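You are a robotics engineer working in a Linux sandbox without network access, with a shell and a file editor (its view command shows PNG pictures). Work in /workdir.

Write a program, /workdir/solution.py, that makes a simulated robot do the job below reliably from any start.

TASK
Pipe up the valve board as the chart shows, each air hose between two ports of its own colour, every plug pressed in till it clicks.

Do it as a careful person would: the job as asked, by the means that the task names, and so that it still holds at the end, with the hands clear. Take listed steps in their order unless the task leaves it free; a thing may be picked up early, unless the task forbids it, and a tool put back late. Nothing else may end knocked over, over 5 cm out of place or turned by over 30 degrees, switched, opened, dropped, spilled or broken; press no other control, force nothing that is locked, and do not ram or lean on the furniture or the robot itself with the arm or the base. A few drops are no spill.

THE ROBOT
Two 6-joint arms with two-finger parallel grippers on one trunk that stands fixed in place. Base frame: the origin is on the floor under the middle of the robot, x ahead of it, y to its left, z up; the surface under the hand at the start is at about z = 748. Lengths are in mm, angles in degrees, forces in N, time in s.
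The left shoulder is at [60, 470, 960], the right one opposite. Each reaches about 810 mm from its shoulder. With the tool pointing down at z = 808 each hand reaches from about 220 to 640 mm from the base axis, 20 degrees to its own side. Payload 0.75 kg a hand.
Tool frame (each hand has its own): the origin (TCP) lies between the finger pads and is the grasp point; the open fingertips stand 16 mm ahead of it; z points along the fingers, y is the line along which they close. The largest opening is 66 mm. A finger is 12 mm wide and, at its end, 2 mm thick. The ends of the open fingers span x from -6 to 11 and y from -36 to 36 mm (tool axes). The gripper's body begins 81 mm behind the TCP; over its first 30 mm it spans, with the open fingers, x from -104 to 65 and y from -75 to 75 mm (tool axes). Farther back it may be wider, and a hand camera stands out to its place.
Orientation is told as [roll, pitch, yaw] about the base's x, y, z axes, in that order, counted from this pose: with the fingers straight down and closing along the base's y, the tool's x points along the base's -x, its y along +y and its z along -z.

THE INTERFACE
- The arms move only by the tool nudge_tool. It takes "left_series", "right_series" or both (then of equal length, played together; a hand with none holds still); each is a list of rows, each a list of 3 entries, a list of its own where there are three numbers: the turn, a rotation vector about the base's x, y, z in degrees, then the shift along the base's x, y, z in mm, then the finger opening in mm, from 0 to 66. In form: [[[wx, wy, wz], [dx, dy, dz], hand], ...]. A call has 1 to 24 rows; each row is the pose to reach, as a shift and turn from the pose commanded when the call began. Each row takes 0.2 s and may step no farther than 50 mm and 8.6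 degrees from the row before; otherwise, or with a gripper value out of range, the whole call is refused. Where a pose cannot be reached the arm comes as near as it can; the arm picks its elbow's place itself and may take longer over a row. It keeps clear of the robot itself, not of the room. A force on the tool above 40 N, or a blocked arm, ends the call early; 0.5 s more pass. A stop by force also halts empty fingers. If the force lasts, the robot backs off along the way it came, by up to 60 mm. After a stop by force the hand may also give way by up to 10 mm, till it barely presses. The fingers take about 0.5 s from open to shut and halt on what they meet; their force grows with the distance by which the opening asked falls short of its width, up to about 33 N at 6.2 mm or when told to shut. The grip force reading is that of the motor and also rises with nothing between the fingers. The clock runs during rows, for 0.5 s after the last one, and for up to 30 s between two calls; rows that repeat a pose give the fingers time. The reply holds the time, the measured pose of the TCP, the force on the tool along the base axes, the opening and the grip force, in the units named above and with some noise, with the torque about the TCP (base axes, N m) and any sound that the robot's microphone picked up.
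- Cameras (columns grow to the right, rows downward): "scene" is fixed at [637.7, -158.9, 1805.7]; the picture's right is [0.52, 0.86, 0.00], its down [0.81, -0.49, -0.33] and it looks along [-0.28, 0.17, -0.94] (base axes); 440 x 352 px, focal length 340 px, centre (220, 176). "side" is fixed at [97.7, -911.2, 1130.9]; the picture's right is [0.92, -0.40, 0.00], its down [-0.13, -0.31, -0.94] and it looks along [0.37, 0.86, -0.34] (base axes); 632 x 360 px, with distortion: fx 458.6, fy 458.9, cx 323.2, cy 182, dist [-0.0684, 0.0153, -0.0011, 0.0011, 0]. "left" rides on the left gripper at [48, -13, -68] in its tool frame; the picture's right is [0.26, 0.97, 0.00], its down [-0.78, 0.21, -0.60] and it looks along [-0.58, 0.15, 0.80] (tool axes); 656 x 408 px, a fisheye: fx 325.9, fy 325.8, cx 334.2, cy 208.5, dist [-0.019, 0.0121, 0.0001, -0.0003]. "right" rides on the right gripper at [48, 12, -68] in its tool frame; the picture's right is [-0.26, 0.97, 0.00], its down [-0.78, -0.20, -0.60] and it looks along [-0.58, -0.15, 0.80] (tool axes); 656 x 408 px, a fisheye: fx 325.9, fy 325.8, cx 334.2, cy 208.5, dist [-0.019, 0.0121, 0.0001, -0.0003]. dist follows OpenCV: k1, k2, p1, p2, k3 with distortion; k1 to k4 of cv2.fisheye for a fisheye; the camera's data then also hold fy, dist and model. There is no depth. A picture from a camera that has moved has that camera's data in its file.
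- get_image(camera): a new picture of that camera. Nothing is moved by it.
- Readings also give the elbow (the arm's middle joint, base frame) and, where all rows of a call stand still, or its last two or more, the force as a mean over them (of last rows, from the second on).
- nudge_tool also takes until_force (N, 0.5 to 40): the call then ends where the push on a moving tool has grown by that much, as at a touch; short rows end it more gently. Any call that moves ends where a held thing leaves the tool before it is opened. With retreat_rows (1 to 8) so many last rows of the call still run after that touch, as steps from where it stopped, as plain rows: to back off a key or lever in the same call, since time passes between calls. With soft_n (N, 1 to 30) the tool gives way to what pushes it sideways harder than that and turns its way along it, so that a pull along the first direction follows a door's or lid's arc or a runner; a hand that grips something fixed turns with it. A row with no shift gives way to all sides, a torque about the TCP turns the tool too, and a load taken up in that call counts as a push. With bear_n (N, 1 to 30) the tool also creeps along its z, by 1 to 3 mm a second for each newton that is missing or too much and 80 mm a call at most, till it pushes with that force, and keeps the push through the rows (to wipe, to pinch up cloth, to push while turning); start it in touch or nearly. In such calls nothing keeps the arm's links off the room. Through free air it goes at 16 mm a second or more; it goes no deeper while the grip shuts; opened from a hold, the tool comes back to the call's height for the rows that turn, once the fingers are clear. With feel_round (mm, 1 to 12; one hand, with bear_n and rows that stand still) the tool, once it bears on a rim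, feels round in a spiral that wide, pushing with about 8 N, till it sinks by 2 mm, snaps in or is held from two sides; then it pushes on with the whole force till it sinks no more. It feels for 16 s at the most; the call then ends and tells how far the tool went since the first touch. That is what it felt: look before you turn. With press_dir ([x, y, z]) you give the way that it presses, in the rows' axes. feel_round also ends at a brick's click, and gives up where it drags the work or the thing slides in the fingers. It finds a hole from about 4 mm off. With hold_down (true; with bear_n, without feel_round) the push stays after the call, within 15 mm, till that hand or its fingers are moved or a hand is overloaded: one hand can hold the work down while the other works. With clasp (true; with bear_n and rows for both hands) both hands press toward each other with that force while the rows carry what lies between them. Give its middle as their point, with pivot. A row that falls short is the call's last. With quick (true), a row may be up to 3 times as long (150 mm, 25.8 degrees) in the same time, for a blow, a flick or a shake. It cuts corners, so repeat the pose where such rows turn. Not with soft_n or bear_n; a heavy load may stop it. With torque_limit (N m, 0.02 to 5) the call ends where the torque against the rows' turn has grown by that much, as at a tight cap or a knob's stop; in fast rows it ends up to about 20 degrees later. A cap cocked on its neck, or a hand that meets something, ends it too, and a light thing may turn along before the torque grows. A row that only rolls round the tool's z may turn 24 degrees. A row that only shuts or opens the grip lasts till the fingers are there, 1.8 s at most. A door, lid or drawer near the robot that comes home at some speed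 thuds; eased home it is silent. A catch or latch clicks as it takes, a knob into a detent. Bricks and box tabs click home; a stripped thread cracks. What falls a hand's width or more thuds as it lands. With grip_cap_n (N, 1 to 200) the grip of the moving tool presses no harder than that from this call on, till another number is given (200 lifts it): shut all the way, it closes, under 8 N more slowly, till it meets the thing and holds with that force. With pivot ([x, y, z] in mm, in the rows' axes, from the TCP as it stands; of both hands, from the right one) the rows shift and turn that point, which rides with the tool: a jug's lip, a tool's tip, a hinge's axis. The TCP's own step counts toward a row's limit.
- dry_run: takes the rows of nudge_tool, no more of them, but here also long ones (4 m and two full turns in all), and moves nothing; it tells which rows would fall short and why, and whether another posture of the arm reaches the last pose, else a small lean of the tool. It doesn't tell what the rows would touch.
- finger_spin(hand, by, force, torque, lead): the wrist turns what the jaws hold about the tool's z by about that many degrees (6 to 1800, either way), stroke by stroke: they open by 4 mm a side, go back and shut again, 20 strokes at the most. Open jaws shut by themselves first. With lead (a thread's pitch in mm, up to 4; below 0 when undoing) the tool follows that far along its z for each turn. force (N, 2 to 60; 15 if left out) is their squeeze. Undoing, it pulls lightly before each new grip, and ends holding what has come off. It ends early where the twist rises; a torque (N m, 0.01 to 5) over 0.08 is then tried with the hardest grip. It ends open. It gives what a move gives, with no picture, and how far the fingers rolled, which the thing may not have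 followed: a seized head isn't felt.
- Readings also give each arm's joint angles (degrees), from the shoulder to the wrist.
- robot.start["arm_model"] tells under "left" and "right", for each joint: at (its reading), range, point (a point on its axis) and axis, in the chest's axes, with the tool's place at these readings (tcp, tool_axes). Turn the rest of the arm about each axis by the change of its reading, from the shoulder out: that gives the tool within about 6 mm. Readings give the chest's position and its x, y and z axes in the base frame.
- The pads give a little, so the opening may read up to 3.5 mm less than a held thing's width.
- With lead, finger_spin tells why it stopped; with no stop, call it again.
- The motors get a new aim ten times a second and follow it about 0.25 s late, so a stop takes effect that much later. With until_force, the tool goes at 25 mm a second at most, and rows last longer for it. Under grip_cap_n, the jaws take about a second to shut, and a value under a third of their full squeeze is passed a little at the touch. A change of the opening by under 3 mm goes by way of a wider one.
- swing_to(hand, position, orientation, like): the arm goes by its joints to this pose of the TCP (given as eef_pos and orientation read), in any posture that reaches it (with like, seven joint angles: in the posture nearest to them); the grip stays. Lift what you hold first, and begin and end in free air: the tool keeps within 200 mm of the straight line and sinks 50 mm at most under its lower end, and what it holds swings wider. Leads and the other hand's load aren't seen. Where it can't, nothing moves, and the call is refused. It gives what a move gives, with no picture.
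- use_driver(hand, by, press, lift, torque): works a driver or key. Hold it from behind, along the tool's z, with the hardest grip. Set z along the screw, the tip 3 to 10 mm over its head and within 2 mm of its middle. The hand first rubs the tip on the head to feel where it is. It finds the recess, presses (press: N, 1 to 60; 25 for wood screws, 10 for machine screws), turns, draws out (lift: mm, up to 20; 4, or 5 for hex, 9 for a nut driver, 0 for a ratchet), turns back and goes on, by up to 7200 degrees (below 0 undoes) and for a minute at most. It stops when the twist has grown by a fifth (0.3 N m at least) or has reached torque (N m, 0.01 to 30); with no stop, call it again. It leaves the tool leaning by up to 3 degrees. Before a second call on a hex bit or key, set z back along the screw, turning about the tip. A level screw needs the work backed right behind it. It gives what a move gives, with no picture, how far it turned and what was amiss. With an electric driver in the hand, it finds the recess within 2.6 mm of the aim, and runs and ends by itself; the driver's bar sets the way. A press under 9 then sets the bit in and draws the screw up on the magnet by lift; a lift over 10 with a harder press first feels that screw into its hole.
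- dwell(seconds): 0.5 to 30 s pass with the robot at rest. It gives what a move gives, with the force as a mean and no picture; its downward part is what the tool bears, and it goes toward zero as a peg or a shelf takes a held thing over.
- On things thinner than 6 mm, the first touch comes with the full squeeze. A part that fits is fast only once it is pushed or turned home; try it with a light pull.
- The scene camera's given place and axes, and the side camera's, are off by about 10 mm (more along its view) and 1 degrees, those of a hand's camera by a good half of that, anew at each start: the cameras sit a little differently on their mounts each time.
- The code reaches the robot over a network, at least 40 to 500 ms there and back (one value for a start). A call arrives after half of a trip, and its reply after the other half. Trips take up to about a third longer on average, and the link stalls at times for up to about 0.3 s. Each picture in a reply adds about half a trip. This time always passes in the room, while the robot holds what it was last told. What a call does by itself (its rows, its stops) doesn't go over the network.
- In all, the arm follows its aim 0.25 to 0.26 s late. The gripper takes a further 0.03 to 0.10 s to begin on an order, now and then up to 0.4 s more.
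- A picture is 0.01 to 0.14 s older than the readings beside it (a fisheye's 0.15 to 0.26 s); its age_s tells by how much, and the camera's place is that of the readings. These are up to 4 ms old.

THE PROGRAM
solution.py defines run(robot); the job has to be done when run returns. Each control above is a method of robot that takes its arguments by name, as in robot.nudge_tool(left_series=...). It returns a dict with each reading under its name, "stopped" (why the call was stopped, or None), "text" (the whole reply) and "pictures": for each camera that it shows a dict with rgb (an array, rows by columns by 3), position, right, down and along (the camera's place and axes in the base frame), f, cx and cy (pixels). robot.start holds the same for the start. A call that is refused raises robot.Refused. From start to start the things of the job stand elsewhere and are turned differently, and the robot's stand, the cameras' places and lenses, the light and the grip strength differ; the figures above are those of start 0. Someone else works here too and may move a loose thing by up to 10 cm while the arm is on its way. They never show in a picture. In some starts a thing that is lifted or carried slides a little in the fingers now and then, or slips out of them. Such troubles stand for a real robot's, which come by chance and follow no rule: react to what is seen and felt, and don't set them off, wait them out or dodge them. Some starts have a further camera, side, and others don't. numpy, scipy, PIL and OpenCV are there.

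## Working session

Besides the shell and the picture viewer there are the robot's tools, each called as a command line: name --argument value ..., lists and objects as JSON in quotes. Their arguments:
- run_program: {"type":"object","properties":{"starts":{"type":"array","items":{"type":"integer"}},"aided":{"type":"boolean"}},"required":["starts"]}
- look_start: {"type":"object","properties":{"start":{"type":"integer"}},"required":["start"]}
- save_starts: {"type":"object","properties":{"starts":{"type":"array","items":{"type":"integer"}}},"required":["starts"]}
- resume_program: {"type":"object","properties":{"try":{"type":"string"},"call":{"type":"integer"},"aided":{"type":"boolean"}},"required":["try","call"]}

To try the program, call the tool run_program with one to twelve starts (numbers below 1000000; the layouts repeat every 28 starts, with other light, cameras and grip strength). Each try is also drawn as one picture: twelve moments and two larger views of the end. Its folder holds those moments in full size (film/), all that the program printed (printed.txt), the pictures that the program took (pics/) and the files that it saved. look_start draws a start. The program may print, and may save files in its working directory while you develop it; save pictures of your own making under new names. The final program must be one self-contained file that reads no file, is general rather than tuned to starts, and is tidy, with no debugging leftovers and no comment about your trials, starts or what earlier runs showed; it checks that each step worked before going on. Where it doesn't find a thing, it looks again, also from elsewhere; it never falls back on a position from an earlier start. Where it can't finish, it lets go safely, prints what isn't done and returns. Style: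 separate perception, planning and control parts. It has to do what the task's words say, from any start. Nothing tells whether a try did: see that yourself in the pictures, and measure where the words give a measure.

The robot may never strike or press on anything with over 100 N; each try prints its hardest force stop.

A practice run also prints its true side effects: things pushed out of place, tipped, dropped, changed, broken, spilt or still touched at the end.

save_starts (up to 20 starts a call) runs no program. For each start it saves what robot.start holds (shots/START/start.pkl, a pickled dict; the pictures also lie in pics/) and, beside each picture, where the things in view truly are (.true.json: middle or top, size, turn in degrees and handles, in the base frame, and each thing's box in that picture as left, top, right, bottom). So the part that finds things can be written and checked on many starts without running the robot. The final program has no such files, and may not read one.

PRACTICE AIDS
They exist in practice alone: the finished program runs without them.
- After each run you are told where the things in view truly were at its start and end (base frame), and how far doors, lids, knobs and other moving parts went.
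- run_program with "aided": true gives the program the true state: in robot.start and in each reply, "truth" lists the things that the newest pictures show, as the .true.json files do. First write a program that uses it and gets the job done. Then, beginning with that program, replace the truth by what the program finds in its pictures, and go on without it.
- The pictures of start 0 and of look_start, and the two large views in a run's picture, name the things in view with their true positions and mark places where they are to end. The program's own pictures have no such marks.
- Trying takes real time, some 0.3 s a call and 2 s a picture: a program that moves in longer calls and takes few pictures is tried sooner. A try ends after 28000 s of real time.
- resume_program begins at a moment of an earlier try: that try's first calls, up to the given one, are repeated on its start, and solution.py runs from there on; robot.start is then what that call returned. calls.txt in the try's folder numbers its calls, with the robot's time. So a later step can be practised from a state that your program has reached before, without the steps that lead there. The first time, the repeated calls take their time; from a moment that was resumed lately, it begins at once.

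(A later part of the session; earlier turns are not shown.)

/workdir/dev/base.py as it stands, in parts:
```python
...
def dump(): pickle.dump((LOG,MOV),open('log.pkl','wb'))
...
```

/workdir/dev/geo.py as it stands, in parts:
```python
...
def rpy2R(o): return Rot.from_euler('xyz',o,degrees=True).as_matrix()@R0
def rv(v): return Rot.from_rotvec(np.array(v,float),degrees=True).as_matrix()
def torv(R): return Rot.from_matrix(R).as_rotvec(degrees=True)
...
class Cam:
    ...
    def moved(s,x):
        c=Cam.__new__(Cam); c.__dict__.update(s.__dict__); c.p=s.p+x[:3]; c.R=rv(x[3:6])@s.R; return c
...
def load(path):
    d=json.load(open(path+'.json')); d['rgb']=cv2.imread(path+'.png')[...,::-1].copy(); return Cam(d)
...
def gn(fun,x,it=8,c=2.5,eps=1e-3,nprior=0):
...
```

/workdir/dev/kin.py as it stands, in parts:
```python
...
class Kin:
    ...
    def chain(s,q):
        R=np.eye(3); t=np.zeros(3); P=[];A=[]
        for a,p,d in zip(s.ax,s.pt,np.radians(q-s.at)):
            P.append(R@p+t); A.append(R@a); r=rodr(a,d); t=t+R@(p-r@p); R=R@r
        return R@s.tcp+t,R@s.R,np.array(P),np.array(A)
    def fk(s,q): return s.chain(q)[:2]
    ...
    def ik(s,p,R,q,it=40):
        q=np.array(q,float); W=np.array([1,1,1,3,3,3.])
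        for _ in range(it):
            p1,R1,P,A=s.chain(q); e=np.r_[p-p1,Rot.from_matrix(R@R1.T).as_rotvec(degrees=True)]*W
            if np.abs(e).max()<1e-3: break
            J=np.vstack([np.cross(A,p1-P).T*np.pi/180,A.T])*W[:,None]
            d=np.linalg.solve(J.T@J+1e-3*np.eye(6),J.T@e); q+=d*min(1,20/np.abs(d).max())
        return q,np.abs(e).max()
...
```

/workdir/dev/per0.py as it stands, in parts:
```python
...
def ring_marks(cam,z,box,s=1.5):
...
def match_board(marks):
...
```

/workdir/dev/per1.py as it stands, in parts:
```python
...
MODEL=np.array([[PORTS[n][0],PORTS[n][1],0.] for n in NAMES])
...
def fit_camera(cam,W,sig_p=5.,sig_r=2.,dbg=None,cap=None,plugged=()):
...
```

```bash
cd /workdir; cat dev/geo.py dev/kin.py dev/per0.py dev/per1.py > tmp/lib.py; cat > tmp/an6.py <<'E'
import sys; sys.path.insert(0,'tmp')
from lib import *
out={}
for st in (3,5,8,12,14,22,23):
    LOG,MOV=pickle.load(open(f'runs/006_start{st}/log.pkl','rb'))
    S=pickle.load(open(f'shots/{st}/start.pkl','rb'))
    cam=Cam(S['pictures']['right']); m=match_board(ring_marks(cam,790,(200,750,-320,320)))
    B=np.mean([p-MODEL[k] for k,p in m],0)
    W=MODEL+B
    rec=[]
    for tag,side,r,last in LOG:
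        cam=Cam(r['pictures'][side])
        c=fit_camera(cam,W,12,3.5)
        if c is None: print(st,side,'none'); continue
        print(st,side,tag,len(c.used),'%.2f'%c.rms,c.x,np.array(last[side+'_joint angles']))
        rec.append(dict(side=side,tag=tag,cam={k:v for k,v in cam.d.items() if k!='rgb'},x=c.x,cov=c.cov,used=c.used,rms=c.rms,fit=c.fit,last=last))
    out[st]=(B,rec)
pickle.dump(out,open('tmp/an6.pkl','wb'))
E
time python3 tmp/an6.py > tmp/an6.txt; head -64 tmp/an6.txt
```

```text
3 left cal 8 0.51 [-17.74  11.28  -9.51   0.67  -1.83  -0.55] [50.5 56.1  0.  31.9 -0.1 95.1  5.6]
3 left cal 7 0.40 [-17.8   11.39  -6.87   0.64  -1.56  -1.16] [ 45.2  35.7   0.   73.6  10.6  43.7 -20.8]
3 left cal 11 0.61 [-18.5   10.25  -4.25   0.4   -1.26  -2.08] [ 67.2  27.6   0.  101.7 -72.4  36.  103.6]
3 left cal 10 0.61 [-22.33  13.31  -6.79   0.93  -1.    -1.42] [  40.1   33.     0.    94.4   69.4   38.7 -102.1]
3 left cal 8 0.51 [-20.27  10.7   -6.56   0.95  -1.31  -1.09] [ 40.6  42.    0.   76.3  61.   30.6 -80.3]
3 left cal 7 0.52 [-12.87  10.21   0.67   0.65   0.74  -2.  ] [ 56.9  42.1   0.   80.8 -67.6  38.5  96. ]
3 left cal 11 0.63 [-20.25   9.02  -4.49   0.36  -1.22  -2.08] [ 70.5  33.5   0.   94.7 -76.6  31.9 102.3]
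3 left cal 8 0.67 [-24.96  13.46  -7.46   0.89  -1.04  -1.41] [  44.7   33.     0.    97.8   74.4   42.6 -111.5]
3 left cal 8 0.48 [-18.45   9.84  -6.82   0.24  -1.66  -1.6 ] [56.7 38.1  0.  79.4 -8.1 28.7 12.8]
3 left cal 6 0.62 [-17.21  17.   -11.15   1.62  -1.4   -1.09] [ 39.4  30.5   0.   85.1  36.6  47.7 108.4]
3 left cal 6 0.50 [-17.69  16.27 -12.71   1.34  -1.58  -1.1 ] [43.4 35.9  0.  76.7 37.9 64.5 87.6]
3 left cal 8 0.71 [-18.39  17.02  -9.15   1.5   -1.47  -1.14] [ 42.1  30.8   0.   86.7  20.   31.2 147.8]
3 left stair 7 0.43 [-11.94  10.55   2.67   0.57   1.    -1.99] [ 57.9  35.8   0.   86.4 -57.9  38.3  85.4]
3 left stair 7 0.43 [-9.95 10.01  3.69  0.62  1.37 -1.92] [ 57.   34.    0.   84.1 -60.4  35.6  82.7]
3 left stair 7 0.44 [-11.28  10.44   3.51   0.55   1.35  -1.96] [ 58.   36.    0.   86.1 -57.8  38.4  85.6]
3 right cal 8 0.43 [-7.44 19.62 -8.75 -2.33 -2.32  0.39] [45.7 37.4  0.  61.1  0.1 82.1  0.9]
3 right cal 8 0.49 [-8.48 23.26 -4.52 -2.25 -1.82  0.86] [ 39.3  26.8   0.   87.7  16.1  39.4 -30.9]
3 right cal 11 0.51 [-13.18  17.89  -0.43  -0.83  -0.97   2.11] [ 63.4  19.1   0.  116.8 -84.2  32.  114.8]
3 right cal 9 0.57 [-15.48  25.83  -4.17  -2.37  -0.99   1.46] [  33.    27.3    0.   104.9   72.1   42.4 -111.5]
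3 right cal 7 0.53 [-11.38  25.52  -3.87  -2.27  -1.02   1.35] [ 34.4  34.8   0.   89.7  70.9  32.7 -95.9]
3 right cal 7 0.51 [-8.58 16.72  4.79 -1.01  1.23  2.05] [ 52.   33.3   0.   97.6 -80.2  32.4 107.7]
3 right cal 11 0.66 [-14.56  20.3   -0.69  -0.81  -1.02   2.16] [ 67.3  24.6   0.  111.2 -91.9  28.8 117.6]
3 right cal 6 0.81 [-18.52  26.13  -3.82  -2.32  -1.04   1.7 ] [  37.7   27.     0.   109.6   76.9   45.7 -121.5]
3 right cal 8 0.65 [-9.85 22.8  -4.52 -1.34 -1.79  1.41] [51.9 28.8  0.  96.2 -3.  20.6  4.2]
3 right cal 5 0.46 [-29.47  14.49 -16.49  -1.83  -0.63   1.39] [32.4 23.4  0.  96.6 40.6 48.  97.6]
3 right cal 4 0.54 [-27.31  12.09 -17.56  -2.49  -0.87   1.27] [37.4 28.2  0.  90.3 39.3 63.  78.7]
3 right cal 8 0.56 [-30.27  20.54 -14.49  -1.33  -1.09   1.58] [ 35.4  23.4   0.   98.7  29.8  29.2 132.5]
3 right stair 7 0.43 [-6.38 16.67  6.73 -1.06  1.48  1.96] [ 53.1  26.7   0.  101.9 -66.9  31.7  93.2]
3 right stair 3 0.27 [-6.27 17.06  5.44 -1.07  0.84  1.9 ] [ 52.1  24.8   0.   99.8 -69.5  28.9  90.5]
3 right stair 7 0.39 [-5.74 16.17  7.75 -1.04  1.85  2.01] [ 52.9  26.9   0.  102.  -66.5  31.4  93.2]
5 left cal 6 0.51 [ 26.07 -10.75 -11.92   1.72  -1.78   0.19] [45.8 56.4  0.  31.3 -0.1 95.7  0.9]
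5 left cal 6 0.52 [ 24.85 -13.31  -5.93   1.43  -0.98  -1.23] [ 39.9  36.7   0.   72.   13.7  45.7 -27.3]
5 left cal 9 0.50 [26.58 -7.77  0.03  0.47 -1.76 -2.32] [ 61.2  25.7   0.  105.1 -76.6  31.4 104.3]
5 left cal 6 0.55 [ 14.71 -13.87  -2.63   1.76  -0.03  -2.39] [  34.4   34.3    0.    91.8   66.5   43.6 -102.9]
5 left cal 4 0.54 [ 18.51 -15.66  -1.71   1.8   -0.53  -1.67] [ 35.4  43.3   0.   73.7  60.4  35.4 -82.5]
5 left cal 4 0.67 [31.8  -6.87  4.08  0.83  0.36 -2.19] [ 51.4  41.2   0.   82.5 -69.4  34.1  94.5]
5 left cal 10 0.57 [ 24.31 -10.7   -0.11   0.44  -1.6   -2.33] [ 64.8  31.    0.   99.3 -82.9  27.2 105.5]
5 left cal 6 0.73 [ 10.95 -11.76  -4.27   1.15   0.3   -2.4 ] [  38.6   33.8    0.    96.7   71.4   47.  -112.9]
5 left cal 5 0.48 [ 24.69 -13.54  -5.46   1.11  -1.37  -1.63] [51.2 36.8  0.  81.7 -1.1 27.1  2. ]
5 left cal 5 0.59 [ 12.8    3.75 -20.53   2.69  -1.47  -0.82] [ 33.9  32.3   0.   82.3  37.4  51.7 103.7]
5 left cal 5 0.48 [ 15.91   3.48 -20.11   2.71  -1.77  -0.88] [38.  37.2  0.  74.7 37.8 68.2 83.5]
5 left cal 8 0.46 [ 11.31   0.76 -18.91   2.96  -1.05  -1.01] [ 36.5  32.1   0.   84.6  24.   34.2 139.9]
5 left stair 7 0.46 [32.9  -7.18  3.6   0.92  0.41 -2.08] [ 52.3  34.9   0.   87.8 -57.9  33.7  82.1]
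5 left stair 1 0.87 [11.69  8.01 -3.29  3.07 -0.72  5.09] [ 51.4  32.9   0.   86.  -60.7  30.9  79.7]
5 left stair 6 0.46 [32.64 -6.81  2.64  0.78  0.03 -2.19] [ 52.3  34.9   0.   88.2 -58.2  33.6  82.6]
5 right cal 9 0.62 [ 11.57 -16.13  13.94   1.27   1.74   0.4 ] [45.3 53.4  0.  34.9  0.  93.7  0.7]
5 right cal 10 0.53 [ 11.32 -24.35   2.26   1.41   1.04  -0.53] [ 39.5  35.9   0.   72.8  14.2  45.3 -28.2]
5 right cal 11 0.54 [  2.18 -17.15  -5.6   -0.09   1.4   -1.87] [ 60.9  25.4   0.  105.9 -77.6  31.1 105.1]
5 right cal 11 0.76 [ 21.35 -27.36  -4.16   1.69   0.66  -1.28] [  33.9   34.1    0.    92.3   66.7   44.  -103.5]
5 right cal 7 0.53 [ 18.24 -26.02  -4.01   1.53   0.73  -0.98] [ 35.1  42.9   0.   74.7  61.4  35.1 -83.7]
5 right cal 7 0.64 [  5.24 -14.94  -4.38   0.22   3.09  -1.46] [ 51.1  40.6   0.   83.5 -70.5  33.6  95.6]
5 right cal 11 0.64 [  4.07 -18.88  -6.82  -0.16   1.14  -1.87] [ 64.6  30.7   0.  100.  -83.7  27.2 106.3]
5 right cal 8 0.76 [ 24.19 -26.31  -4.58   1.59   0.72  -1.32] [  38.2   33.5    0.    97.4   71.5   47.2 -113.4]
5 right cal 8 0.59 [  7.65 -22.2    0.46   0.56   1.38  -1.03] [51.  36.4  0.  82.3 -1.6 26.8  2.1]
5 right cal 8 0.60 [23.66 -6.57 18.29  1.45  1.13 -0.63] [ 33.4  31.7   0.   82.7  37.6  52.1 103. ]
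5 right cal 10 0.48 [21.35 -5.51 19.76  1.73  1.33 -0.44] [37.6 36.6  0.  75.7 37.7 68.  83.1]
5 right cal 9 0.57 [26.26 -8.46 15.95  1.14  1.29 -0.64] [ 36.1  31.5   0.   85.4  24.7  34.  138.9]
5 right stair 7 0.62 [  6.16 -15.44  -0.55   0.25   3.62  -1.29] [ 52.   34.4   0.   89.  -58.6  33.   83. ]
5 right stair 3 0.45 [  6.88 -15.33  -2.04   0.04   3.46  -1.49] [ 51.2  32.3   0.   86.8 -61.2  30.6  80.1]
5 right stair 7 0.58 [  5.97 -15.35  -0.32   0.23   3.76  -1.29] [ 52.   34.3   0.   89.  -58.   33.2  82.7]
8 left cal 8 0.43 [-10.39 -28.02   0.79  -0.76  -0.34   1.84] [49.  57.3  0.  29.4  0.1 96.5  4.3]
8 left cal 8 0.40 [-10.58 -25.2    0.96  -1.21   0.17   2.14] [ 43.7  36.4   0.   71.8  11.5  45.2 -22.5]
8 left cal 11 0.61 [-15.51 -28.35  -1.67  -1.76   1.32   1.21] [ 65.6  27.5   0.  102.4 -74.3  34.9 104.6]
8 left cal 8 0.52 [ -8.5  -19.39  -1.72  -0.08   0.64   2.46] [  38.6   33.7    0.    93.1   68.4   40.1 -102. ]
real	0m59.716s
user	0m58.723s
sys	0m1.116s
```

```bash
cd /workdir; cat > tmp/an6b.py <<'E'
import sys; sys.path.insert(0,'tmp')
from lib import *
D=pickle.load(open('tmp/an6.pkl','rb'))
def torque(K,q,masses):
    p,R,P,A=K.chain(q)
    # point masses: mid upper arm, mid forearm, wrist/gripper
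    pts=[(P[1]+P[2])/2,(P[2]+P[4])/2,p-R[:,2]*110]
    first=[1,2,5]
    t=np.zeros(6)
    for x,m,f in zip(pts,masses,first):
        for j in range(f+1): t[j]+=A[j]@np.cross((x-P[j])/1000,[0,0,-9.81*m])
    return t
res={}
for st,(B,rec) in D.items():
    S=pickle.load(open(f'shots/{st}/start.pkl','rb'))
    Ks={s:Kin(S,s) for s in('left','right')}
    data=[]
    for r in rec:
        if len(r['used'])<4: continue
        s=r['side']; K=Ks[s]; q=np.array(r['last'][s+'_joint angles'])[K.idx]
        cam=Cam(r['cam']); mp=np.array(r['last'][s+'_eef_pos']); mR=rpy2R(r['last'][s+'_orientation'])
        c=cam.moved(r['x'])
        data.append((s,K,q,cam,c,np.linalg.inv(np.linalg.cholesky(r['cov']+np.diag([.3]*3+[.1]*3)**2)),torque(K,q,[1,0.8,0.9]),mp,mR))
    def f(x,raw=False):
        out=[]
        Rb=rv([0,0,x[3]])
        for s,K,q,cam,c,Wt,tq,mp,mR in data:
            o=x[4:22] if s=='left' else x[22:40]
            p0,R0_=K.fk(q); p1,R1=K.fk(q+o[:6]+o[12:18]*tq)
            dR=R1@R0_.T; tp=mp+(p1-p0); tR=dR@mR
            cp=tp+tR@(mR.T@(cam.p-mp)+o[6:9]); cR=tR@rv(o[9:12])@mR.T@cam.R
            # to the frame of nominal board
            cp=B+Rb.T@(cp-B-x[:3]); cR=Rb.T@cR
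            e=np.r_[cp-c.p,torv(cR@c.R.T)]
            out.append(e if raw else Wt@e)
        if raw: return np.array(out)
        pri=np.r_[[30,30,2,5],[2]*6,[4]*3,[1]*3,[0.5]*6,[2]*6,[4]*3,[1]*3,[0.5]*6]
        return np.r_[np.concatenate(out),x/pri]
    x=gn(f,np.zeros(40),it=6,c=4,nprior=40)
    print(st,'board',B+x[:3],x[3]); 
    for o in(x[4:22],x[22:40]): print('  off',o[:6],'cam',o[6:12],'sag',o[12:])
    e=f(x,True); print('  rms',np.sqrt((e**2).mean(0)),'med',np.median(np.abs(e),0))
    res[st]=(x,e)
    if st==3: print(e)
E
time python3 tmp/an6b.py
```

```text
3 board [446.45 -50.44 791.65] 0.1031860475759753
  off [ 0.29  0.54  0.84 -1.77 -0.53  0.07] cam [-3.24 -2.9   3.7   0.11 -0.41  0.27] sag [ 0.   -0.   -0.29  0.09  0.09  0.  ]
  off [ 0.67  0.94  0.48 -2.74 -0.43  0.3 ] cam [-8.15 -7.18  4.35  0.44  0.27  0.29] sag [ 0.   -0.04 -0.24  0.06  0.03  0.01]
  rms [2.5  0.59 3.35 0.11 1.29 0.09] med [0.58 0.45 0.4  0.05 0.08 0.04]
[[-0.41  0.89 -0.49 -0.16  0.06 -0.  ]
 [-0.39 -0.6   0.23 -0.03 -0.09  0.02]
 [ 0.67 -0.17  0.1   0.1  -0.01 -0.04]
 [-0.81 -0.36 -0.14  0.07 -0.1   0.11]
 [-0.97  0.56  0.4   0.   -0.1   0.03]
 [-3.72  0.1  -4.55  0.03 -2.11  0.01]
 [ 0.95  0.68  0.34  0.05 -0.08 -0.03]
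 [ 0.52  0.62  0.37  0.07 -0.02  0.03]
 [-0.01  0.26  0.88  0.06 -0.05  0.09]
 [-0.28 -0.69 -0.49  0.02 -0.06  0.08]
 [ 0.07 -0.69 -0.37  0.1  -0.15  0.19]
 [ 0.21 -0.66 -0.32  0.01  0.19 -0.04]
 [-4.22 -0.14 -7.    0.01 -2.45  0.04]
 [-6.49 -0.33 -7.17 -0.03 -2.91  0.05]
 [-4.89 -0.03 -7.83  0.02 -2.8   0.  ]
 [-0.04 -0.83 -0.61  0.17  0.04  0.01]
 [ 0.21 -0.28 -0.16  0.17  0.04  0.03]
 [ 0.72  0.48  0.03 -0.12  0.03  0.01]
 [-0.41 -0.04 -0.37  0.05  0.03 -0.06]
 [-1.95 -0.63  0.46 -0.01 -0.14 -0.26]
 [-4.17  0.45 -4.58 -0.05 -2.22 -0.05]
 [ 1.38 -0.33  0.37 -0.11  0.03 -0.03]
 [ 0.2  -0.03 -0.69  0.1   0.04 -0.12]
 [ 0.46 -0.43  1.04 -0.08  0.05  0.02]
 [-0.35  0.29 -0.12  0.02 -0.11  0.08]
 [ 0.58 -1.67 -0.25  0.4  -0.01  0.14]
 [-0.53  0.33  0.37  0.01  0.02  0.05]
 [-4.92  0.52 -7.02 -0.03 -2.66 -0.08]
 [-5.6   0.89 -8.21 -0.05 -3.01 -0.11]]
5 board [441.81   2.29 792.73] -0.19245959838606627
  off [ 0.5   0.07  2.05 -2.65 -0.02  0.48] cam [-11.31   0.46   6.26   0.59  -0.6    0.17] sag [ 0.   -0.01 -0.43  0.24  0.23 -0.  ]
  off [-0.88  0.22  1.05  2.37  0.19 -0.98] cam [ 13.66   0.75 -13.39   0.08  -0.15  -0.03] sag [ 0.   -0.05 -0.15  0.23 -0.01 -0.  ]
  rms [1.99 0.74 1.77 0.18 0.96 0.12] med [0.77 0.62 0.48 0.12 0.11 0.07]
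8 board [452.3    2.5  792.95] 0.46128751610464314
  off [-0.95  0.32  0.6   0.65 -1.02  1.25] cam [ 1.54 -2.63 -4.18 -0.08  0.09 -0.11] sag [ 0.   -0.02 -0.24  0.27  0.13  0.  ]
  off [ 0.36  0.25  0.67 -0.91 -3.28 -0.48] cam [ 5.27  3.45 -2.69 -0.66 -0.45 -0.24] sag [ 0.    0.01 -0.27  0.25  0.07 -0.  ]
  rms [3.55 0.61 3.64 0.15 1.78 0.09] med [0.83 0.43 0.56 0.05 0.1  0.06]
12 board [443.94 -50.35 791.43] 0.10412487072721174
  off [ 0.13  0.6   0.57 -1.59  1.36 -1.26] cam [-10.69  -1.94   6.55   0.01  -0.31   0.56] sag [ 0.    0.02 -0.4   0.25  0.32 -0.  ]
  off [ 0.52  1.3   0.4  -2.35  1.43  2.03] cam [ 7.33  5.11 -3.35  0.47  0.24  0.46] sag [ 0.   -0.08 -0.41  0.26  0.58  0.  ]
  rms [1.94 0.62 2.31 0.14 1.04 0.13] med [0.55 0.42 0.71 0.08 0.11 0.11]
14 board [446.63 -49.96 794.41] 0.39366531320443704
  off [-1.19 -0.59  1.21  1.82  0.81 -0.04] cam [-2.89 -3.98  6.94  0.14  0.33  0.28] sag [ 0.    0.07 -0.42  0.1   0.15 -0.  ]
  off [-0.27  0.01  0.64  0.51 -0.9  -0.18] cam [ 0.13 -8.66 -7.    0.48 -0.08  0.26] sag [ 0.    0.01 -0.25  0.21  0.13  0.  ]
  rms [2.41 0.76 2.89 0.13 1.24 0.1 ] med [0.8  0.68 0.38 0.05 0.11 0.07]
22 board [444.39 -46.42 794.07] 0.3962346291275369
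  off [-0.77 -1.08  2.21  0.08  1.97 -0.19] cam [ 2.12 -3.48 -3.49  0.26  0.12  0.17] sag [ 0.    0.14 -0.69  0.3   0.26 -0.  ]
  off [-0.84 -0.23  0.77  2.57 -0.61 -1.21] cam [-1.02  3.44 -0.39  0.05  0.19 -0.53] sag [ 0.    0.02 -0.22  0.39  0.1   0.  ]
  rms [2.4  0.6  2.59 0.12 1.23 0.12] med [0.9  0.44 0.36 0.05 0.13 0.09]
23 board [444.78  -3.67 794.03] -0.0017069186010278633
  off [ 0.39  0.57 -0.68 -0.05 -0.5   0.66] cam [ 1.46  0.75 -5.32  0.06  0.29 -0.11] sag [ 0.   -0.05  0.02  0.31 -0.02 -0.  ]
  off [-0.64  0.42  0.23  0.34  0.65 -3.11] cam [ 3.64  0.22 -7.19  0.03  0.24 -0.86] sag [ 0.   -0.05 -0.06  0.36 -0.01 -0.  ]
  rms [2.45 0.69 2.68 0.17 1.26 0.13] med [0.98 0.51 0.77 0.12 0.15 0.08]
real	0m47.590s
user	0m47.479s
sys	0m0.173s
```

```bash
cd /workdir; cat > tmp/an6c.py <<'E'
import sys; sys.path.insert(0,'tmp')
from lib import *
import re
for st in (3,8,22):
    LOG,MOV=pickle.load(open(f'runs/006_start{st}/log.pkl','rb'))
    S=pickle.load(open(f'shots/{st}/start.pkl','rb'))
    idx=[int(x) for x in re.findall(r'STAIRS (\d+)',open(f'runs/006_start{st}/printed.txt').read())]
    for i0 in idx[:1]:
        s=MOV[i0][0]; K=Kin(S,s); print(st,s)
        q0=None
        for s,p,R,L in MOV[i0-1:i0+31]:
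            q=np.array(L[s+'_joint angles'])[K.idx]; qc,e=K.ik(p,R,q)
            qm,_=K.ik(np.array(L[s+'_eef_pos']),rpy2R(L[s+'_orientation']),q)
            if q0 is None: q0=qc
            print(L['time_s'],'cmd',qc-q0,'meas',qm-q0,'lag',qc-qm,'F',np.array(L[s+'_contact_force']))
E
python3 tmp/an6c.py | cut -c1-190 | head -70
```

```text
3 left
71.1 cmd [0. 0. 0. 0. 0. 0.] meas [-0.23  0.29  0.68  0.67 -0.16  0.07] lag [ 0.23 -0.29 -0.68 -0.67  0.16 -0.07] F [-5.9 11.5  1.8]
72.3 cmd [0.1  0.4  0.25 0.25 0.25 0.25] meas [-0.01  0.58  0.61  0.2   0.03  0.57] lag [ 0.11 -0.18 -0.36  0.05  0.22 -0.32] F [-1.5  4.3  2.1]
73.5 cmd [0.2 0.8 0.5 0.5 0.5 0.5] meas [0.07 1.06 0.58 0.47 0.16 0.51] lag [ 0.13 -0.26 -0.08  0.03  0.34 -0.01] F [ 2.  -0.9  4.4]
74.6 cmd [0.3  1.2  0.75 0.75 0.75 0.75] meas [0.29 1.48 0.77 0.81 0.82 0.81] lag [ 0.01 -0.28 -0.02 -0.06 -0.07 -0.06] F [0.9 0.8 3.7]
75.8 cmd [0.4 1.6 1.  1.  1.  1. ] meas [0.34 1.67 1.31 0.94 0.77 1.25] lag [ 0.06 -0.07 -0.31  0.06  0.23 -0.25] F [ 1.6 -0.1  3.1]
77.0 cmd [0.5  2.   1.25 1.25 1.25 1.25] meas [0.42 2.24 1.43 1.54 1.34 1.16] lag [ 0.08 -0.24 -0.18 -0.29 -0.09  0.09] F [-1.9  4.8  3.1]
78.2 cmd [0.6 2.4 1.5 1.5 1.5 1.5] meas [0.51 2.6  1.63 1.51 1.54 1.53] lag [ 0.09 -0.2  -0.13 -0.01 -0.04 -0.03] F [ 0.9 -2.9  5.1]
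80.2 cmd [0.6 2.4 1.5 1.5 1.5 1.5] meas [0.53 2.63 1.74 1.53 1.52 1.53] lag [ 0.07 -0.23 -0.24 -0.03 -0.02 -0.03] F [ 0.7 -1.   4.7]
82.2 cmd [0.5  2.   1.25 1.25 1.25 1.25] meas [0.51 2.66 1.81 1.55 1.4  1.19] lag [-0.01 -0.66 -0.56 -0.3  -0.15  0.06] F [-4.5  8.3  1.2]
83.4 cmd [0.4 1.6 1.  1.  1.  1. ] meas [0.53 2.67 1.75 1.28 1.26 1.06] lag [-0.13 -1.07 -0.75 -0.28 -0.26 -0.06] F [-3.4  5.7  0.3]
84.6 cmd [0.3  1.2  0.75 0.75 0.75 0.75] meas [0.5  2.61 1.79 1.17 0.93 0.91] lag [-0.2  -1.41 -1.04 -0.42 -0.18 -0.16] F [-3.9  4.2 -2. ]
85.8 cmd [0.2 0.8 0.5 0.5 0.5 0.5] meas [0.43 2.64 1.4  0.72 0.88 0.64] lag [-0.23 -1.84 -0.9  -0.22 -0.38 -0.14] F [-2.1  3.1 -3.4]
87.0 cmd [0.1  0.4  0.25 0.25 0.25 0.25] meas [0.39 2.6  0.84 0.77 0.73 0.02] lag [-0.29 -2.2  -0.59 -0.52 -0.48  0.23] F [-2.4  1.6 -5.1]
88.2 cmd [ 0. -0.  0. -0. -0.  0.] meas [ 0.17  2.57  0.65  0.58  0.29 -0.42] lag [-0.17 -2.57 -0.65 -0.58 -0.29  0.42] F [ 1.9 -4.3 -7.1]
89.3 cmd [-0.1  -0.4  -0.25 -0.25 -0.25 -0.25] meas [-0.    2.07  0.68 -0.07 -0.34 -0.08] lag [-0.1  -2.47 -0.93 -0.18  0.09 -0.17] F [ 3.1 -6.2 -6. ]
90.6 cmd [-0.2 -0.8 -0.5 -0.5 -0.5 -0.5] meas [-0.05  1.61  0.5  -0.42 -0.54 -0.33] lag [-0.15 -2.41 -1.   -0.08  0.04 -0.17] F [-0.4  0.2 -6.6]
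91.9 cmd [-0.3  -1.2  -0.75 -0.75 -0.75 -0.75] meas [-0.16  1.44 -0.16 -0.38 -0.6  -1.03] lag [-0.14 -2.64 -0.59 -0.37 -0.15  0.28] F [ 4.5 -7.4 -6.5]
93.2 cmd [-0.4 -1.6 -1.  -1.  -1.  -1. ] meas [-0.34  1.07 -0.29 -0.18 -0.97 -1.68] lag [-0.06 -2.67 -0.71 -0.82 -0.03  0.68] F [ 0.  -1.7 -5.8]
94.3 cmd [-0.5  -2.   -1.25 -1.25 -1.25 -1.25] meas [-0.37  0.83 -0.37 -1.08 -1.24 -1.11] lag [-0.13 -2.83 -0.88 -0.17 -0.01 -0.14] F [-0.7 -1.4 -7.2]
96.2 cmd [-0.5  -2.   -1.25 -1.25 -1.25 -1.25] meas [-0.39  0.75 -0.49 -0.97 -1.28 -1.25] lag [-0.11 -2.75 -0.76 -0.28  0.03 -0.  ] F [-0.3 -1.8 -6.8]
98.2 cmd [-0.4 -1.6 -1.  -1.  -1.  -1. ] meas [-0.39  0.7  -0.59 -1.04 -0.84 -0.95] lag [-0.01 -2.3  -0.41  0.04 -0.16 -0.05] F [ 0.7  0.5 -5. ]
99.3 cmd [-0.3  -1.2  -0.75 -0.75 -0.75 -0.75] meas [-0.41  0.69 -0.38 -1.09 -0.95 -0.24] lag [ 0.11 -1.89 -0.37  0.34  0.2  -0.51] F [  7.2 -10.8  -1. ]
100.5 cmd [-0.2 -0.8 -0.5 -0.5 -0.5 -0.5] meas [-0.38  0.65 -0.09 -0.71 -0.89 -0.16] lag [ 0.18 -1.45 -0.41  0.21  0.39 -0.34] F [ 5.8 -8.8  0.1]
101.6 cmd [-0.1  -0.4  -0.25 -0.25 -0.25 -0.25] meas [-0.32  0.68 -0.13 -0.28 -0.41 -0.21] lag [ 0.22 -1.08 -0.12  0.03  0.16 -0.04] F [ 2.1 -0.5  0.3]
102.8 cmd [-0. -0.  0.  0. -0. -0.] meas [-0.26  0.6   0.35 -0.09 -0.5  -0.19] lag [ 0.26 -0.6  -0.35  0.09  0.5   0.19] F [ 4.6 -4.   1.8]
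104.1 cmd [0.1  0.4  0.25 0.25 0.25 0.25] meas [0.06 0.65 0.55 0.03 0.05 0.57] lag [ 0.04 -0.25 -0.3   0.22  0.2  -0.32] F [-1.9  1.9  2.7]
105.2 cmd [0.2 0.8 0.5 0.5 0.5 0.5] meas [0.09 1.11 0.56 0.4  0.38 0.79] lag [ 0.11 -0.31 -0.06  0.1   0.12 -0.29] F [ 1.7 -0.1  4. ]
106.4 cmd [0.3  1.2  0.75 0.75 0.75 0.75] meas [0.17 1.35 0.92 0.5  0.48 1.06] lag [ 0.13 -0.15 -0.17  0.25  0.27 -0.31] F [ 2.3 -1.4  3.6]
107.6 cmd [0.4 1.6 1.  1.  1.  1. ] meas [0.19 1.64 1.36 0.94 0.51 1.03] lag [ 0.21 -0.04 -0.36  0.06  0.49 -0.03] F [ 2.1 -1.1  3.9]
108.7 cmd [0.5  2.   1.25 1.25 1.25 1.25] meas [0.37 2.26 1.45 1.19 1.08 1.15] lag [ 0.13 -0.26 -0.2   0.06  0.17  0.1 ] F [-0.8  3.9  3.8]
110.0 cmd [0.6 2.4 1.5 1.5 1.5 1.5] meas [0.57 2.83 1.4  1.39 1.49 1.87] lag [ 0.03 -0.43  0.1   0.11  0.01 -0.37] F [ 0.2 -0.3  4. ]
111.9 cmd [0.6 2.4 1.5 1.5 1.5 1.5] meas [0.57 2.84 1.49 1.59 1.48 1.69] lag [ 0.03 -0.44  0.01 -0.09  0.02 -0.19] F [-0.2  1.1  3.2]
8 left
55.4 cmd [0. 0. 0. 0. 0. 0.] meas [-0.14  0.38  0.71  0.47 -0.01  0.26] lag [ 0.14 -0.38 -0.71 -0.47  0.01 -0.26] F [-6.   8.7  2.6]
56.3 cmd [0.1  0.4  0.25 0.25 0.25 0.25] meas [0.08 0.76 0.7  0.14 0.15 0.4 ] lag [ 0.02 -0.36 -0.45  0.11  0.1  -0.15] F [-5.4  9.   2.4]
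57.1 cmd [0.2 0.8 0.5 0.5 0.5 0.5] meas [0.09 1.18 0.67 0.48 0.26 0.71] lag [ 0.11 -0.38 -0.17  0.02  0.24 -0.21] F [-0.4  3.7  3.5]
57.9 cmd [0.3  1.2  0.75 0.75 0.75 0.75] meas [0.17 1.53 0.76 0.89 0.56 0.65] lag [ 0.13 -0.33 -0.01 -0.14  0.19  0.1 ] F [-0.4  0.5  2.3]
58.8 cmd [0.4 1.6 1.  1.  1.  1. ] meas [0.29 1.89 1.09 0.7  0.66 1.62] lag [ 0.11 -0.29 -0.09  0.3   0.34 -0.62] F [ 2.8 -1.6  4. ]
59.6 cmd [0.5  2.   1.25 1.25 1.25 1.25] meas [0.38 2.33 1.24 1.29 0.85 1.36] lag [ 0.12 -0.33  0.01 -0.04  0.4  -0.11] F [ 2.6 -2.5  2.7]
60.4 cmd [0.6 2.4 1.5 1.5 1.5 1.5] meas [0.48 2.81 1.36 1.66 1.3  1.34] lag [ 0.12 -0.41  0.14 -0.16  0.2   0.16] F [0.2 1.2 3.5]
62.1 cmd [0.6 2.4 1.5 1.5 1.5 1.5] meas [0.51 2.91 1.28 1.78 1.43 1.27] lag [ 0.09 -0.51  0.22 -0.28  0.07  0.23] F [0.3 0.6 3.1]
63.1 cmd [0.5  2.   1.25 1.25 1.25 1.25] meas [0.53 2.94 1.26 1.56 1.53 1.19] lag [-0.03 -0.94 -0.01 -0.31 -0.28  0.06] F [ 1.2 -3.1  2.2]
63.9 cmd [0.4 1.6 1.  1.  1.  1. ] meas [0.5  2.91 1.33 1.47 1.36 0.56] lag [-0.1  -1.31 -0.33 -0.47 -0.36  0.44] F [-5.6  9.1 -0.3]
64.8 cmd [0.3  1.2  0.75 0.75 0.75 0.75] meas [0.34 2.87 1.34 1.56 0.96 0.15] lag [-0.04 -1.67 -0.59 -0.81 -0.21  0.6 ] F [-2.1  2.  -2.8]
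65.6 cmd [0.2 0.8 0.5 0.5 0.5 0.5] meas [ 0.34  2.89  0.89  1.25  0.86 -0.13] lag [-0.14 -2.09 -0.38 -0.75 -0.36  0.63] F [-4.3  5.6 -4.9]
66.4 cmd [0.1  0.4  0.25 0.25 0.25 0.25] meas [ 0.21  2.83  0.86  0.72  0.48 -0.08] lag [-0.11 -2.43 -0.61 -0.47 -0.23  0.33] F [-1.8 -0.2 -5.5]
67.3 cmd [-0.  0. -0.  0.  0. -0.] meas [0.19 2.69 0.8  0.12 0.3  0.04] lag [-0.19 -2.69 -0.8  -0.12 -0.3  -0.04] F [-1.4  1.1 -6.2]
68.1 cmd [-0.1  -0.4  -0.25 -0.25 -0.25 -0.25] meas [ 0.09  2.25  0.49  0.27  0.19 -0.56] lag [-0.19 -2.65 -0.74 -0.52 -0.44  0.31] F [-0.6  0.7 -6.9]
69.0 cmd [-0.2 -0.8 -0.5 -0.5 -0.5 -0.5] meas [-0.04  1.97 -0.02  0.16 -0.15 -1.05] lag [-0.16 -2.77 -0.48 -0.66 -0.35  0.55] F [ 1.6 -5.  -5.6]
69.9 cmd [-0.3  -1.2  -0.75 -0.75 -0.75 -0.75] meas [-0.18  1.61 -0.08 -0.57 -0.6  -0.58] lag [-0.12 -2.81 -0.67 -0.18 -0.15 -0.17] F [-0.6 -0.6 -6.4]
70.7 cmd [-0.4 -1.6 -1.  -1.  -1.  -1. ] meas [-0.26  1.21 -0.55 -0.29 -0.53 -1.41] lag [-0.14 -2.81 -0.45 -0.71 -0.47  0.41] F [-1.4  0.4 -6.3]
71.5 cmd [-0.5  -2.   -1.25 -1.25 -1.25 -1.25] meas [-0.42  0.96 -0.91 -0.45 -0.86 -1.86] lag [-0.08 -2.96 -0.34 -0.8  -0.39  0.61] F [-1.2  0.3 -7.4]
73.2 cmd [-0.5  -2.   -1.25 -1.25 -1.25 -1.25] meas [-0.43  0.84 -0.93 -0.57 -0.95 -1.77] lag [-0.07 -2.84 -0.32 -0.68 -0.3   0.52] F [ 0.5 -2.4 -6.4]
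74.2 cmd [-0.4 -1.6 -1.  -1.  -1.  -1. ] meas [-0.4   0.85 -1.07 -0.43 -0.78 -1.61] lag [ 0.   -2.45  0.07 -0.57 -0.22  0.61] F [ 5.1 -9.  -3.7]
75.1 cmd [-0.3  -1.2  -0.75 -0.75 -0.75 -0.75] meas [-0.32  0.81 -1.   -0.53 -0.53 -1.21] lag [ 0.02 -2.01  0.25 -0.22 -0.22  0.46] F [ 5.8 -7.7 -2.9]
75.9 cmd [-0.2 -0.8 -0.5 -0.5 -0.5 -0.5] meas [-0.25  0.77 -0.7  -0.32 -0.6  -0.58] lag [ 0.05 -1.57  0.2  -0.18  0.1   0.08] F [ 7.6 -8.9 -1. ]
76.7 cmd [-0.1  -0.4  -0.25 -0.25 -0.25 -0.25] meas [-0.14  0.78 -0.14 -0.4  -0.49 -0.03] lag [ 0.04 -1.18 -0.11  0.15  0.24 -0.22] F [ 4.6 -5.5 -0.4]
77.6 cmd [ 0. -0.  0.  0. -0. -0.] meas [-0.04  0.77  0.17 -0.17 -0.12  0.25] lag [ 0.04 -0.77 -0.17  0.17  0.12 -0.25] F [ 4.2 -5.3  1.5]
78.5 cmd [0.1  0.4  0.25 0.25 0.25 0.25] meas [0.14 0.77 0.42 0.23 0.54 0.43] lag [-0.04 -0.37 -0.17  0.02 -0.29 -0.18] F [-2.8  4.8  2.7]
79.3 cmd [0.2 0.8 0.5 0.5 0.5 0.5] meas [0.24 1.05 0.71 0.05 0.46 0.92] lag [-0.04 -0.25 -0.21  0.45  0.04 -0.42] F [ 3.  -2.5  3.9]
80.2 cmd [0.3  1.2  0.75 0.75 0.75 0.75] meas [0.26 1.5  0.73 1.26 0.82 0.51] lag [ 0.04 -0.3   0.02 -0.51 -0.07  0.24] F [0.2 2.2 2.8]
81.0 cmd [0.4 1.6 1.  1.  1.  1. ] meas [0.26 1.6  1.3  1.12 0.79 1.02] lag [ 0.14  0.   -0.3  -0.12  0.21 -0.02] F [ 3.5 -2.6  4. ]
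81.8 cmd [0.5  2.   1.25 1.25 1.25 1.25] meas [0.41 2.21 1.39 1.33 1.29 1.29] lag [ 0.09 -0.21 -0.14 -0.08 -0.04 -0.04] F [0.9 1.1 2.3]
82.7 cmd [0.6 2.4 1.5 1.5 1.5 1.5] meas [0.42 2.57 1.66 1.24 1.27 1.74] lag [ 0.18 -0.17 -0.16  0.26  0.23 -0.24] F [ 2.9 -2.5  4.5]
84.3 cmd [0.6 2.4 1.5 1.5 1.5 1.5] meas [0.43 2.6  1.75 1.26 1.25 1.72] lag [ 0.17 -0.2  -0.25  0.24  0.25 -0.22] F [ 1.1 -0.8  3.2]
22 left
51.2 cmd [0. 0. 0. 0. 0. 0.] meas [-0.12  0.45  0.69  0.63 -0.16 -0.06] lag [ 0.12 -0.45 -0.69 -0.63  0.16  0.06] F [-9.  15.7  1.3]
52.1 cmd [0.1  0.4  0.25 0.25 0.25 0.25] meas [-0.02  0.83  0.54  0.41  0.08  0.03] lag [ 0.12 -0.43 -0.29 -0.16  0.17  0.22] F [-4.4  9.6  2.1]
53.1 cmd [0.2 0.8 0.5 0.5 0.5 0.5] meas [0.2  1.1  0.67 0.28 0.47 0.74] lag [-0.   -0.3  -0.17  0.22  0.03 -0.24] F [ 0.9 -0.7  4.2]
```

```bash
cd /workdir; cat > tmp/an6c.py <<'E'
import sys; sys.path.insert(0,'tmp')
from lib import *
import re
for st in (3,):
    LOG,MOV=pickle.load(open(f'runs/006_start{st}/log.pkl','rb'))
    S=pickle.load(open(f'shots/{st}/start.pkl','rb'))
    idx=[int(x) for x in re.findall(r'STAIRS (\d+)',open(f'runs/006_start{st}/printed.txt').read())]
    for i0 in idx[:1]:
        s=MOV[i0][0]; K=Kin(S,s); print(st,s)
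        q0=None
        for s,p,R,L in MOV[i0-1:i0+31]:
            q=np.array(L[s+'_joint angles'])[K.idx]; qc,e=K.ik(p,R,q)
            p1,R1=K.fk(q)
            if q0 is None: q0=qc
            print(L['time_s'],'cmd',qc-q0,'lag',qc-q,'fk-read',p1-L[s+'_eef_pos'],torv(R1@rpy2R(L[s+'_orientation']).T))
    print(L['text'])
    for tag,side,r,last in LOG[:15]:
        K=Kin(S,side); q=np.array(last[side+'_joint angles'])[K.idx]; p1,R1=K.fk(q); cam=Cam(r['pictures'][side]); mp=np.array(last[side+'_eef_pos']); mR=rpy2R(last[side+'_orientation'])
        print(R1.T@(cam.p-p1),torv(R1.T@cam.R),mR.T@(cam.p-mp),torv(mR.T@cam.R))
    print(r['pictures'][side]['position'],r['pictures'][side]['right'])
E
python3 tmp/an6c.py | cut -c1-190 | head -90
```

```text
3 left
71.1 cmd [0. 0. 0. 0. 0. 0.] lag [ 0.21 -0.33 -0.55 -0.83  0.05  0.07] fk-read [ 0.01 -0.29  0.26] [0.01 0.03 0.04]
72.3 cmd [0.1  0.4  0.25 0.25 0.25 0.25] lag [ 0.11 -0.23 -0.3  -0.08  0.2  -0.18] fk-read [-0.04 -0.17 -0.26] [ 0.04  0.06 -0.02]
73.5 cmd [0.2 0.8 0.5 0.5 0.5 0.5] lag [ 0.11 -0.33 -0.05  0.07  0.35  0.07] fk-read [-0.08 -0.25 -0.38] [ 0.09 -0.02 -0.1 ]
74.6 cmd [0.3  1.2  0.75 0.75 0.75 0.75] lag [ 0.01 -0.33  0.   -0.08  0.   -0.08] fk-read [-0.08 -0.29 -0.39] [-0.04  0.04 -0.03]
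75.8 cmd [0.4 1.6 1.  1.  1.  1. ] lag [ 0.01 -0.13 -0.25  0.07  0.25 -0.23] fk-read [-0.26 -0.63 -0.15] [-0.   -0.01 -0.08]
77.0 cmd [0.5  2.   1.25 1.25 1.25 1.25] lag [ 0.11 -0.33  0.   -0.38 -0.2   0.22] fk-read [ 0.59 -0.07  0.09] [ 0.05 -0.01  0.07]
78.2 cmd [0.6 2.4 1.5 1.5 1.5 1.5] lag [ 0.11 -0.23 -0.15 -0.13 -0.05  0.07] fk-read [-0.06  0.32 -0.51] [0.06 0.09 0.03]
80.2 cmd [0.6 2.4 1.5 1.5 1.5 1.5] lag [ 0.11 -0.23 -0.25 -0.03  0.05  0.07] fk-read [ 0.26  0.1  -0.06] [ 0.02  0.   -0.07]
82.2 cmd [0.5  2.   1.25 1.25 1.25 1.25] lag [-0.09 -0.73 -0.5  -0.38 -0.2   0.12] fk-read [-0.53 -0.53 -0.42] [ 0.05  0.04 -0.04]
83.4 cmd [0.4 1.6 1.  1.  1.  1. ] lag [-0.19 -1.13 -0.65 -0.43 -0.35  0.07] fk-read [-0.41 -0.46 -0.19] [ 0.04  0.06 -0.  ]
84.6 cmd [0.3  1.2  0.75 0.75 0.75 0.75] lag [-0.19 -1.53 -0.9  -0.58 -0.3   0.02] fk-read [ 0.21  0.07 -0.61] [0.12 0.07 0.06]
85.8 cmd [0.2 0.8 0.5 0.5 0.5 0.5] lag [-0.29 -1.83 -0.85 -0.13 -0.35 -0.13] fk-read [-0.18 -0.82  0.66] [-0.03 -0.1  -0.14]
87.0 cmd [0.1  0.4  0.25 0.25 0.25 0.25] lag [-0.29 -2.23 -0.5  -0.68 -0.5   0.32] fk-read [ 0.02 -0.31  0.15] [-0.06  0.06  0.04]
88.2 cmd [ 0. -0.  0. -0. -0.  0.] lag [-0.19 -2.63 -0.55 -0.53 -0.35  0.37] fk-read [ 0.21 -0.32  0.18] [-0.02 -0.06  0.04]
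89.3 cmd [-0.1  -0.4  -0.25 -0.25 -0.25 -0.25] lag [-0.09 -2.53 -0.8  -0.28  0.   -0.08] fk-read [ 0.32 -0.15  0.16] [0.   0.   0.06]
90.6 cmd [-0.2 -0.8 -0.5 -0.5 -0.5 -0.5] lag [-0.19 -2.53 -0.95 -0.03 -0.05 -0.23] fk-read [-0.1  -0.07 -0.78] [ 0.09 -0.    0.05]
91.9 cmd [-0.3  -1.2  -0.75 -0.75 -0.75 -0.75] lag [-0.19 -2.63 -0.6  -0.28 -0.2   0.22] fk-read [-0.23 -0.16  0.23] [ 0.02 -0.06 -0.01]
93.2 cmd [-0.4 -1.6 -1.  -1.  -1.  -1. ] lag [-0.09 -2.73 -0.65 -0.83 -0.05  0.67] fk-read [-0.07 -0.33 -0.21] [-0.01  0.01  0.  ]
94.3 cmd [-0.5  -2.   -1.25 -1.25 -1.25 -1.25] lag [-0.09 -2.83 -0.8  -0.28  0.    0.02] fk-read [ 0.36 -0.1   0.4 ] [-0.02  0.   -0.02]
96.2 cmd [-0.5  -2.   -1.25 -1.25 -1.25 -1.25] lag [-0.09 -2.83 -0.7  -0.28  0.    0.02] fk-read [ 0.32  0.11 -0.44] [0.05 0.01 0.03]
98.2 cmd [-0.4 -1.6 -1.  -1.  -1.  -1. ] lag [ 0.01 -2.33 -0.35 -0.13 -0.15  0.07] fk-read [ 0.08 -0.09 -0.1 ] [-0.03  0.08  0.02]
99.3 cmd [-0.3  -1.2  -0.75 -0.75 -0.75 -0.75] lag [ 0.11 -1.93 -0.4   0.32  0.2  -0.48] fk-read [-0.09  0.12 -0.55] [ 0.06  0.04 -0.01]
100.5 cmd [-0.2 -0.8 -0.5 -0.5 -0.5 -0.5] lag [ 0.21 -1.53 -0.25  0.07  0.35 -0.13] fk-read [ 0.47 -0.17 -0.02] [ 0.05  0.02 -0.  ]
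101.6 cmd [-0.1  -0.4  -0.25 -0.25 -0.25 -0.25] lag [ 0.21 -1.13 -0.1  -0.08  0.2   0.12] fk-read [-0.22 -0.26 -0.51] [ 0.05  0.07 -0.09]
102.8 cmd [-0. -0.  0.  0. -0. -0.] lag [ 0.21 -0.73 -0.25  0.07  0.35  0.17] fk-read [-0.09 -0.11 -0.71] [0.09 0.02 0.09]
104.1 cmd [0.1  0.4  0.25 0.25 0.25 0.25] lag [ 0.01 -0.33 -0.2   0.12  0.2  -0.18] fk-read [-0.13 -0.53 -0.33] [ 0.03  0.04 -0.07]
105.2 cmd [0.2 0.8 0.5 0.5 0.5 0.5] lag [ 0.11 -0.33 -0.05  0.07  0.05 -0.23] fk-read [ 0.02  0.17 -0.14] [0.07 0.01 0.03]
106.4 cmd [0.3  1.2  0.75 0.75 0.75 0.75] lag [ 0.11 -0.23 -0.1   0.12  0.2  -0.18] fk-read [-0.15 -0.1  -0.56] [0.09 0.07 0.01]
107.6 cmd [0.4 1.6 1.  1.  1.  1. ] lag [ 0.21 -0.13 -0.25  0.07  0.45 -0.03] fk-read [ 0.34 -0.22 -0.12] [ 0.   -0.03  0.03]
108.7 cmd [0.5  2.   1.25 1.25 1.25 1.25] lag [ 0.11 -0.33  0.   -0.08  0.    0.22] fk-read [ 0.21 -0.32  0.28] [0.03 0.   0.09]
110.0 cmd [0.6 2.4 1.5 1.5 1.5 1.5] lag [ 0.01 -0.43  0.15  0.07  0.05 -0.33] fk-read [-0.11 -0.51  0.24] [-0.06  0.   -0.06]
111.9 cmd [0.6 2.4 1.5 1.5 1.5 1.5] lag [ 0.01 -0.43  0.05 -0.13 -0.05 -0.13] fk-read [-0.02 -0.08  0.31] [ 0.02 -0.01  0.01]
time_s: 111.9
left_eef_pos: [454.4, 36.9, 868.8]
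left_orientation: [2.5, -45.8, -14.4]
left_contact_force: [-0.2, 1.1, 3.2]
left_mean force: [-0.39, 1.49, 3.14]
left_torque: [-0.15, -0.04, -0.17]
left_width: 12.9
left_finger_force: 0.2
left_joint angles: [58.0, 36.0, 0.0, 86.1, -57.8, 38.4, 85.6]
left_elbow: [178.7, 277.9, 1166.7]
right_eef_pos: [299.2, -379.8, 996.2]
right_orientation: [-0.3, 0.4, 0.2]
right_contact_force: [1.0, 0.2, -0.3]
right_mean force: [0.61, 0.04, -0.24]
right_torque: [-0.02, 0.0, 0.03]
right_width: 13.4
right_finger_force: 0.1
right_joint angles: [20.8, -17.7, 0.0, 120.8, -0.1, 77.5, 20.5]
right_elbow: [28.4, -483.7, 1264.7]
left joints allow a turn about the tool's z of: [260.0, -90.0]
chest position: [0.1, -0.2, 960.1]
chest axes: [[1.0, 0.0, 0.0], [0.0, 1.0, 0.0], [0.0, 0.0, 1.0]]
[ 47.82 -12.22 -68.9 ] [-31.19 -24.    72.31] [ 47.61 -12.66 -68.99] [-31.17 -23.96  72.27]
[ 47.66 -12.53 -67.81] [-31.32 -23.95  72.32] [ 47.62 -12.4  -67.74] [-31.24 -24.03  72.34]
[ 47.19 -12.44 -67.9 ] [-31.28 -23.95  72.32] [ 47.6  -12.54 -67.47] [-31.28 -23.97  72.43]
[ 47.72 -12.89 -67.68] [-31.29 -23.91  72.43] [ 47.68 -12.7  -67.42] [-31.27 -23.9   72.33]
[ 47.57 -12.66 -68.22] [-31.26 -23.95  72.37] [ 47.62 -12.28 -67.72] [-31.18 -23.91  72.36]
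[ 47.06 -12.36 -67.7 ] [-31.27 -24.    72.28] [ 47.33 -12.63 -67.71] [-31.29 -24.01  72.35]
[ 48.02 -12.48 -67.87] [-31.25 -23.93  72.37] [ 47.83 -12.62 -67.84] [-31.33 -23.9   72.37]
[ 48.15 -12.66 -67.9 ] [-31.3  -23.81  72.29] [ 47.68 -12.29 -67.91] [-31.27 -23.86  72.37]
[ 47.76 -12.56 -67.8 ] [-31.27 -23.99  72.41] [ 47.67 -12.53 -67.62] [-31.31 -23.9   72.34]
[ 47.21 -12.36 -67.74] [-31.05 -24.03  72.38] [ 47.17 -12.67 -67.85] [-31.05 -23.97  72.29]
[ 46.77 -12.73 -68.  ] [-31.08 -24.02  72.28] [ 47.11 -12.54 -67.64] [-31.1  -24.05  72.28]
[ 47.01 -12.74 -67.95] [-31.09 -23.96  72.33] [ 47.74 -12.91 -67.74] [-31.11 -23.95  72.32]
[ 47.77 -12.48 -67.82] [-31.24 -23.89  72.32] [ 47.66 -12.23 -67.62] [-31.2  -23.92  72.37]
[ 46.93 -12.6  -68.32] [-31.28 -23.99  72.28] [ 47.07 -12.47 -67.83] [-31.31 -23.94  72.32]
[ 47.74 -12.29 -67.78] [-31.21 -23.89  72.34] [ 47.53 -12.38 -67.99] [-31.23 -23.89  72.35]
[371.7  42.3 881.7] [ 0.04  0.99 -0.15]
```

```bash
cd /workdir; ls runs/005_start0/pics runs/005_start0/film; cat runs/005_start0/calls.txt | cut -c1-150 | tail -30
```

```text
runs/005_start0/film:
00_0s.png
01_5s.png
02_10s.png
03_10s.png
04_16s.png
05_21s.png
06_28s.png
07_34s.png
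08_40s.png
09_40s.png
10_48s.png
11_49s.png

runs/005_start0/pics:
040_left.json
040_left.png
046_left.json
046_left.png
052_left.json
052_left.png
055_left.json
055_left.png
056_right.json
056_right.png
059_right.json
059_right.png
060_left.json
060_left.png
061_side.json
061_side.png
23 20.8 s get_image
24 21.0 s get_image
25 21.2 s get_image
26 22.9 s nudge_tool
27 23.1 s get_image
28 23.3 s get_image
29 23.6 s get_image
30 25.4 s nudge_tool
31 28.3 s nudge_tool
32 29.9 s nudge_tool
33 31.8 s nudge_tool
34 32.0 s get_image
35 33.6 s nudge_tool
36 34.5 s nudge_tool
37 35.6 s nudge_tool
38 36.4 s nudge_tool
39 36.6 s get_image
40 37.8 s nudge_tool
41 38.7 s nudge_tool
42 39.6 s nudge_tool
43 40.5 s nudge_tool
44 40.6 s get_image
45 41.9 s nudge_tool
46 43.0 s nudge_tool
47 43.2 s get_image
48 43.7 s get_image
49 48.4 s nudge_tool
50 48.5 s get_image
51 48.8 s get_image
52 49.2 s get_image
```

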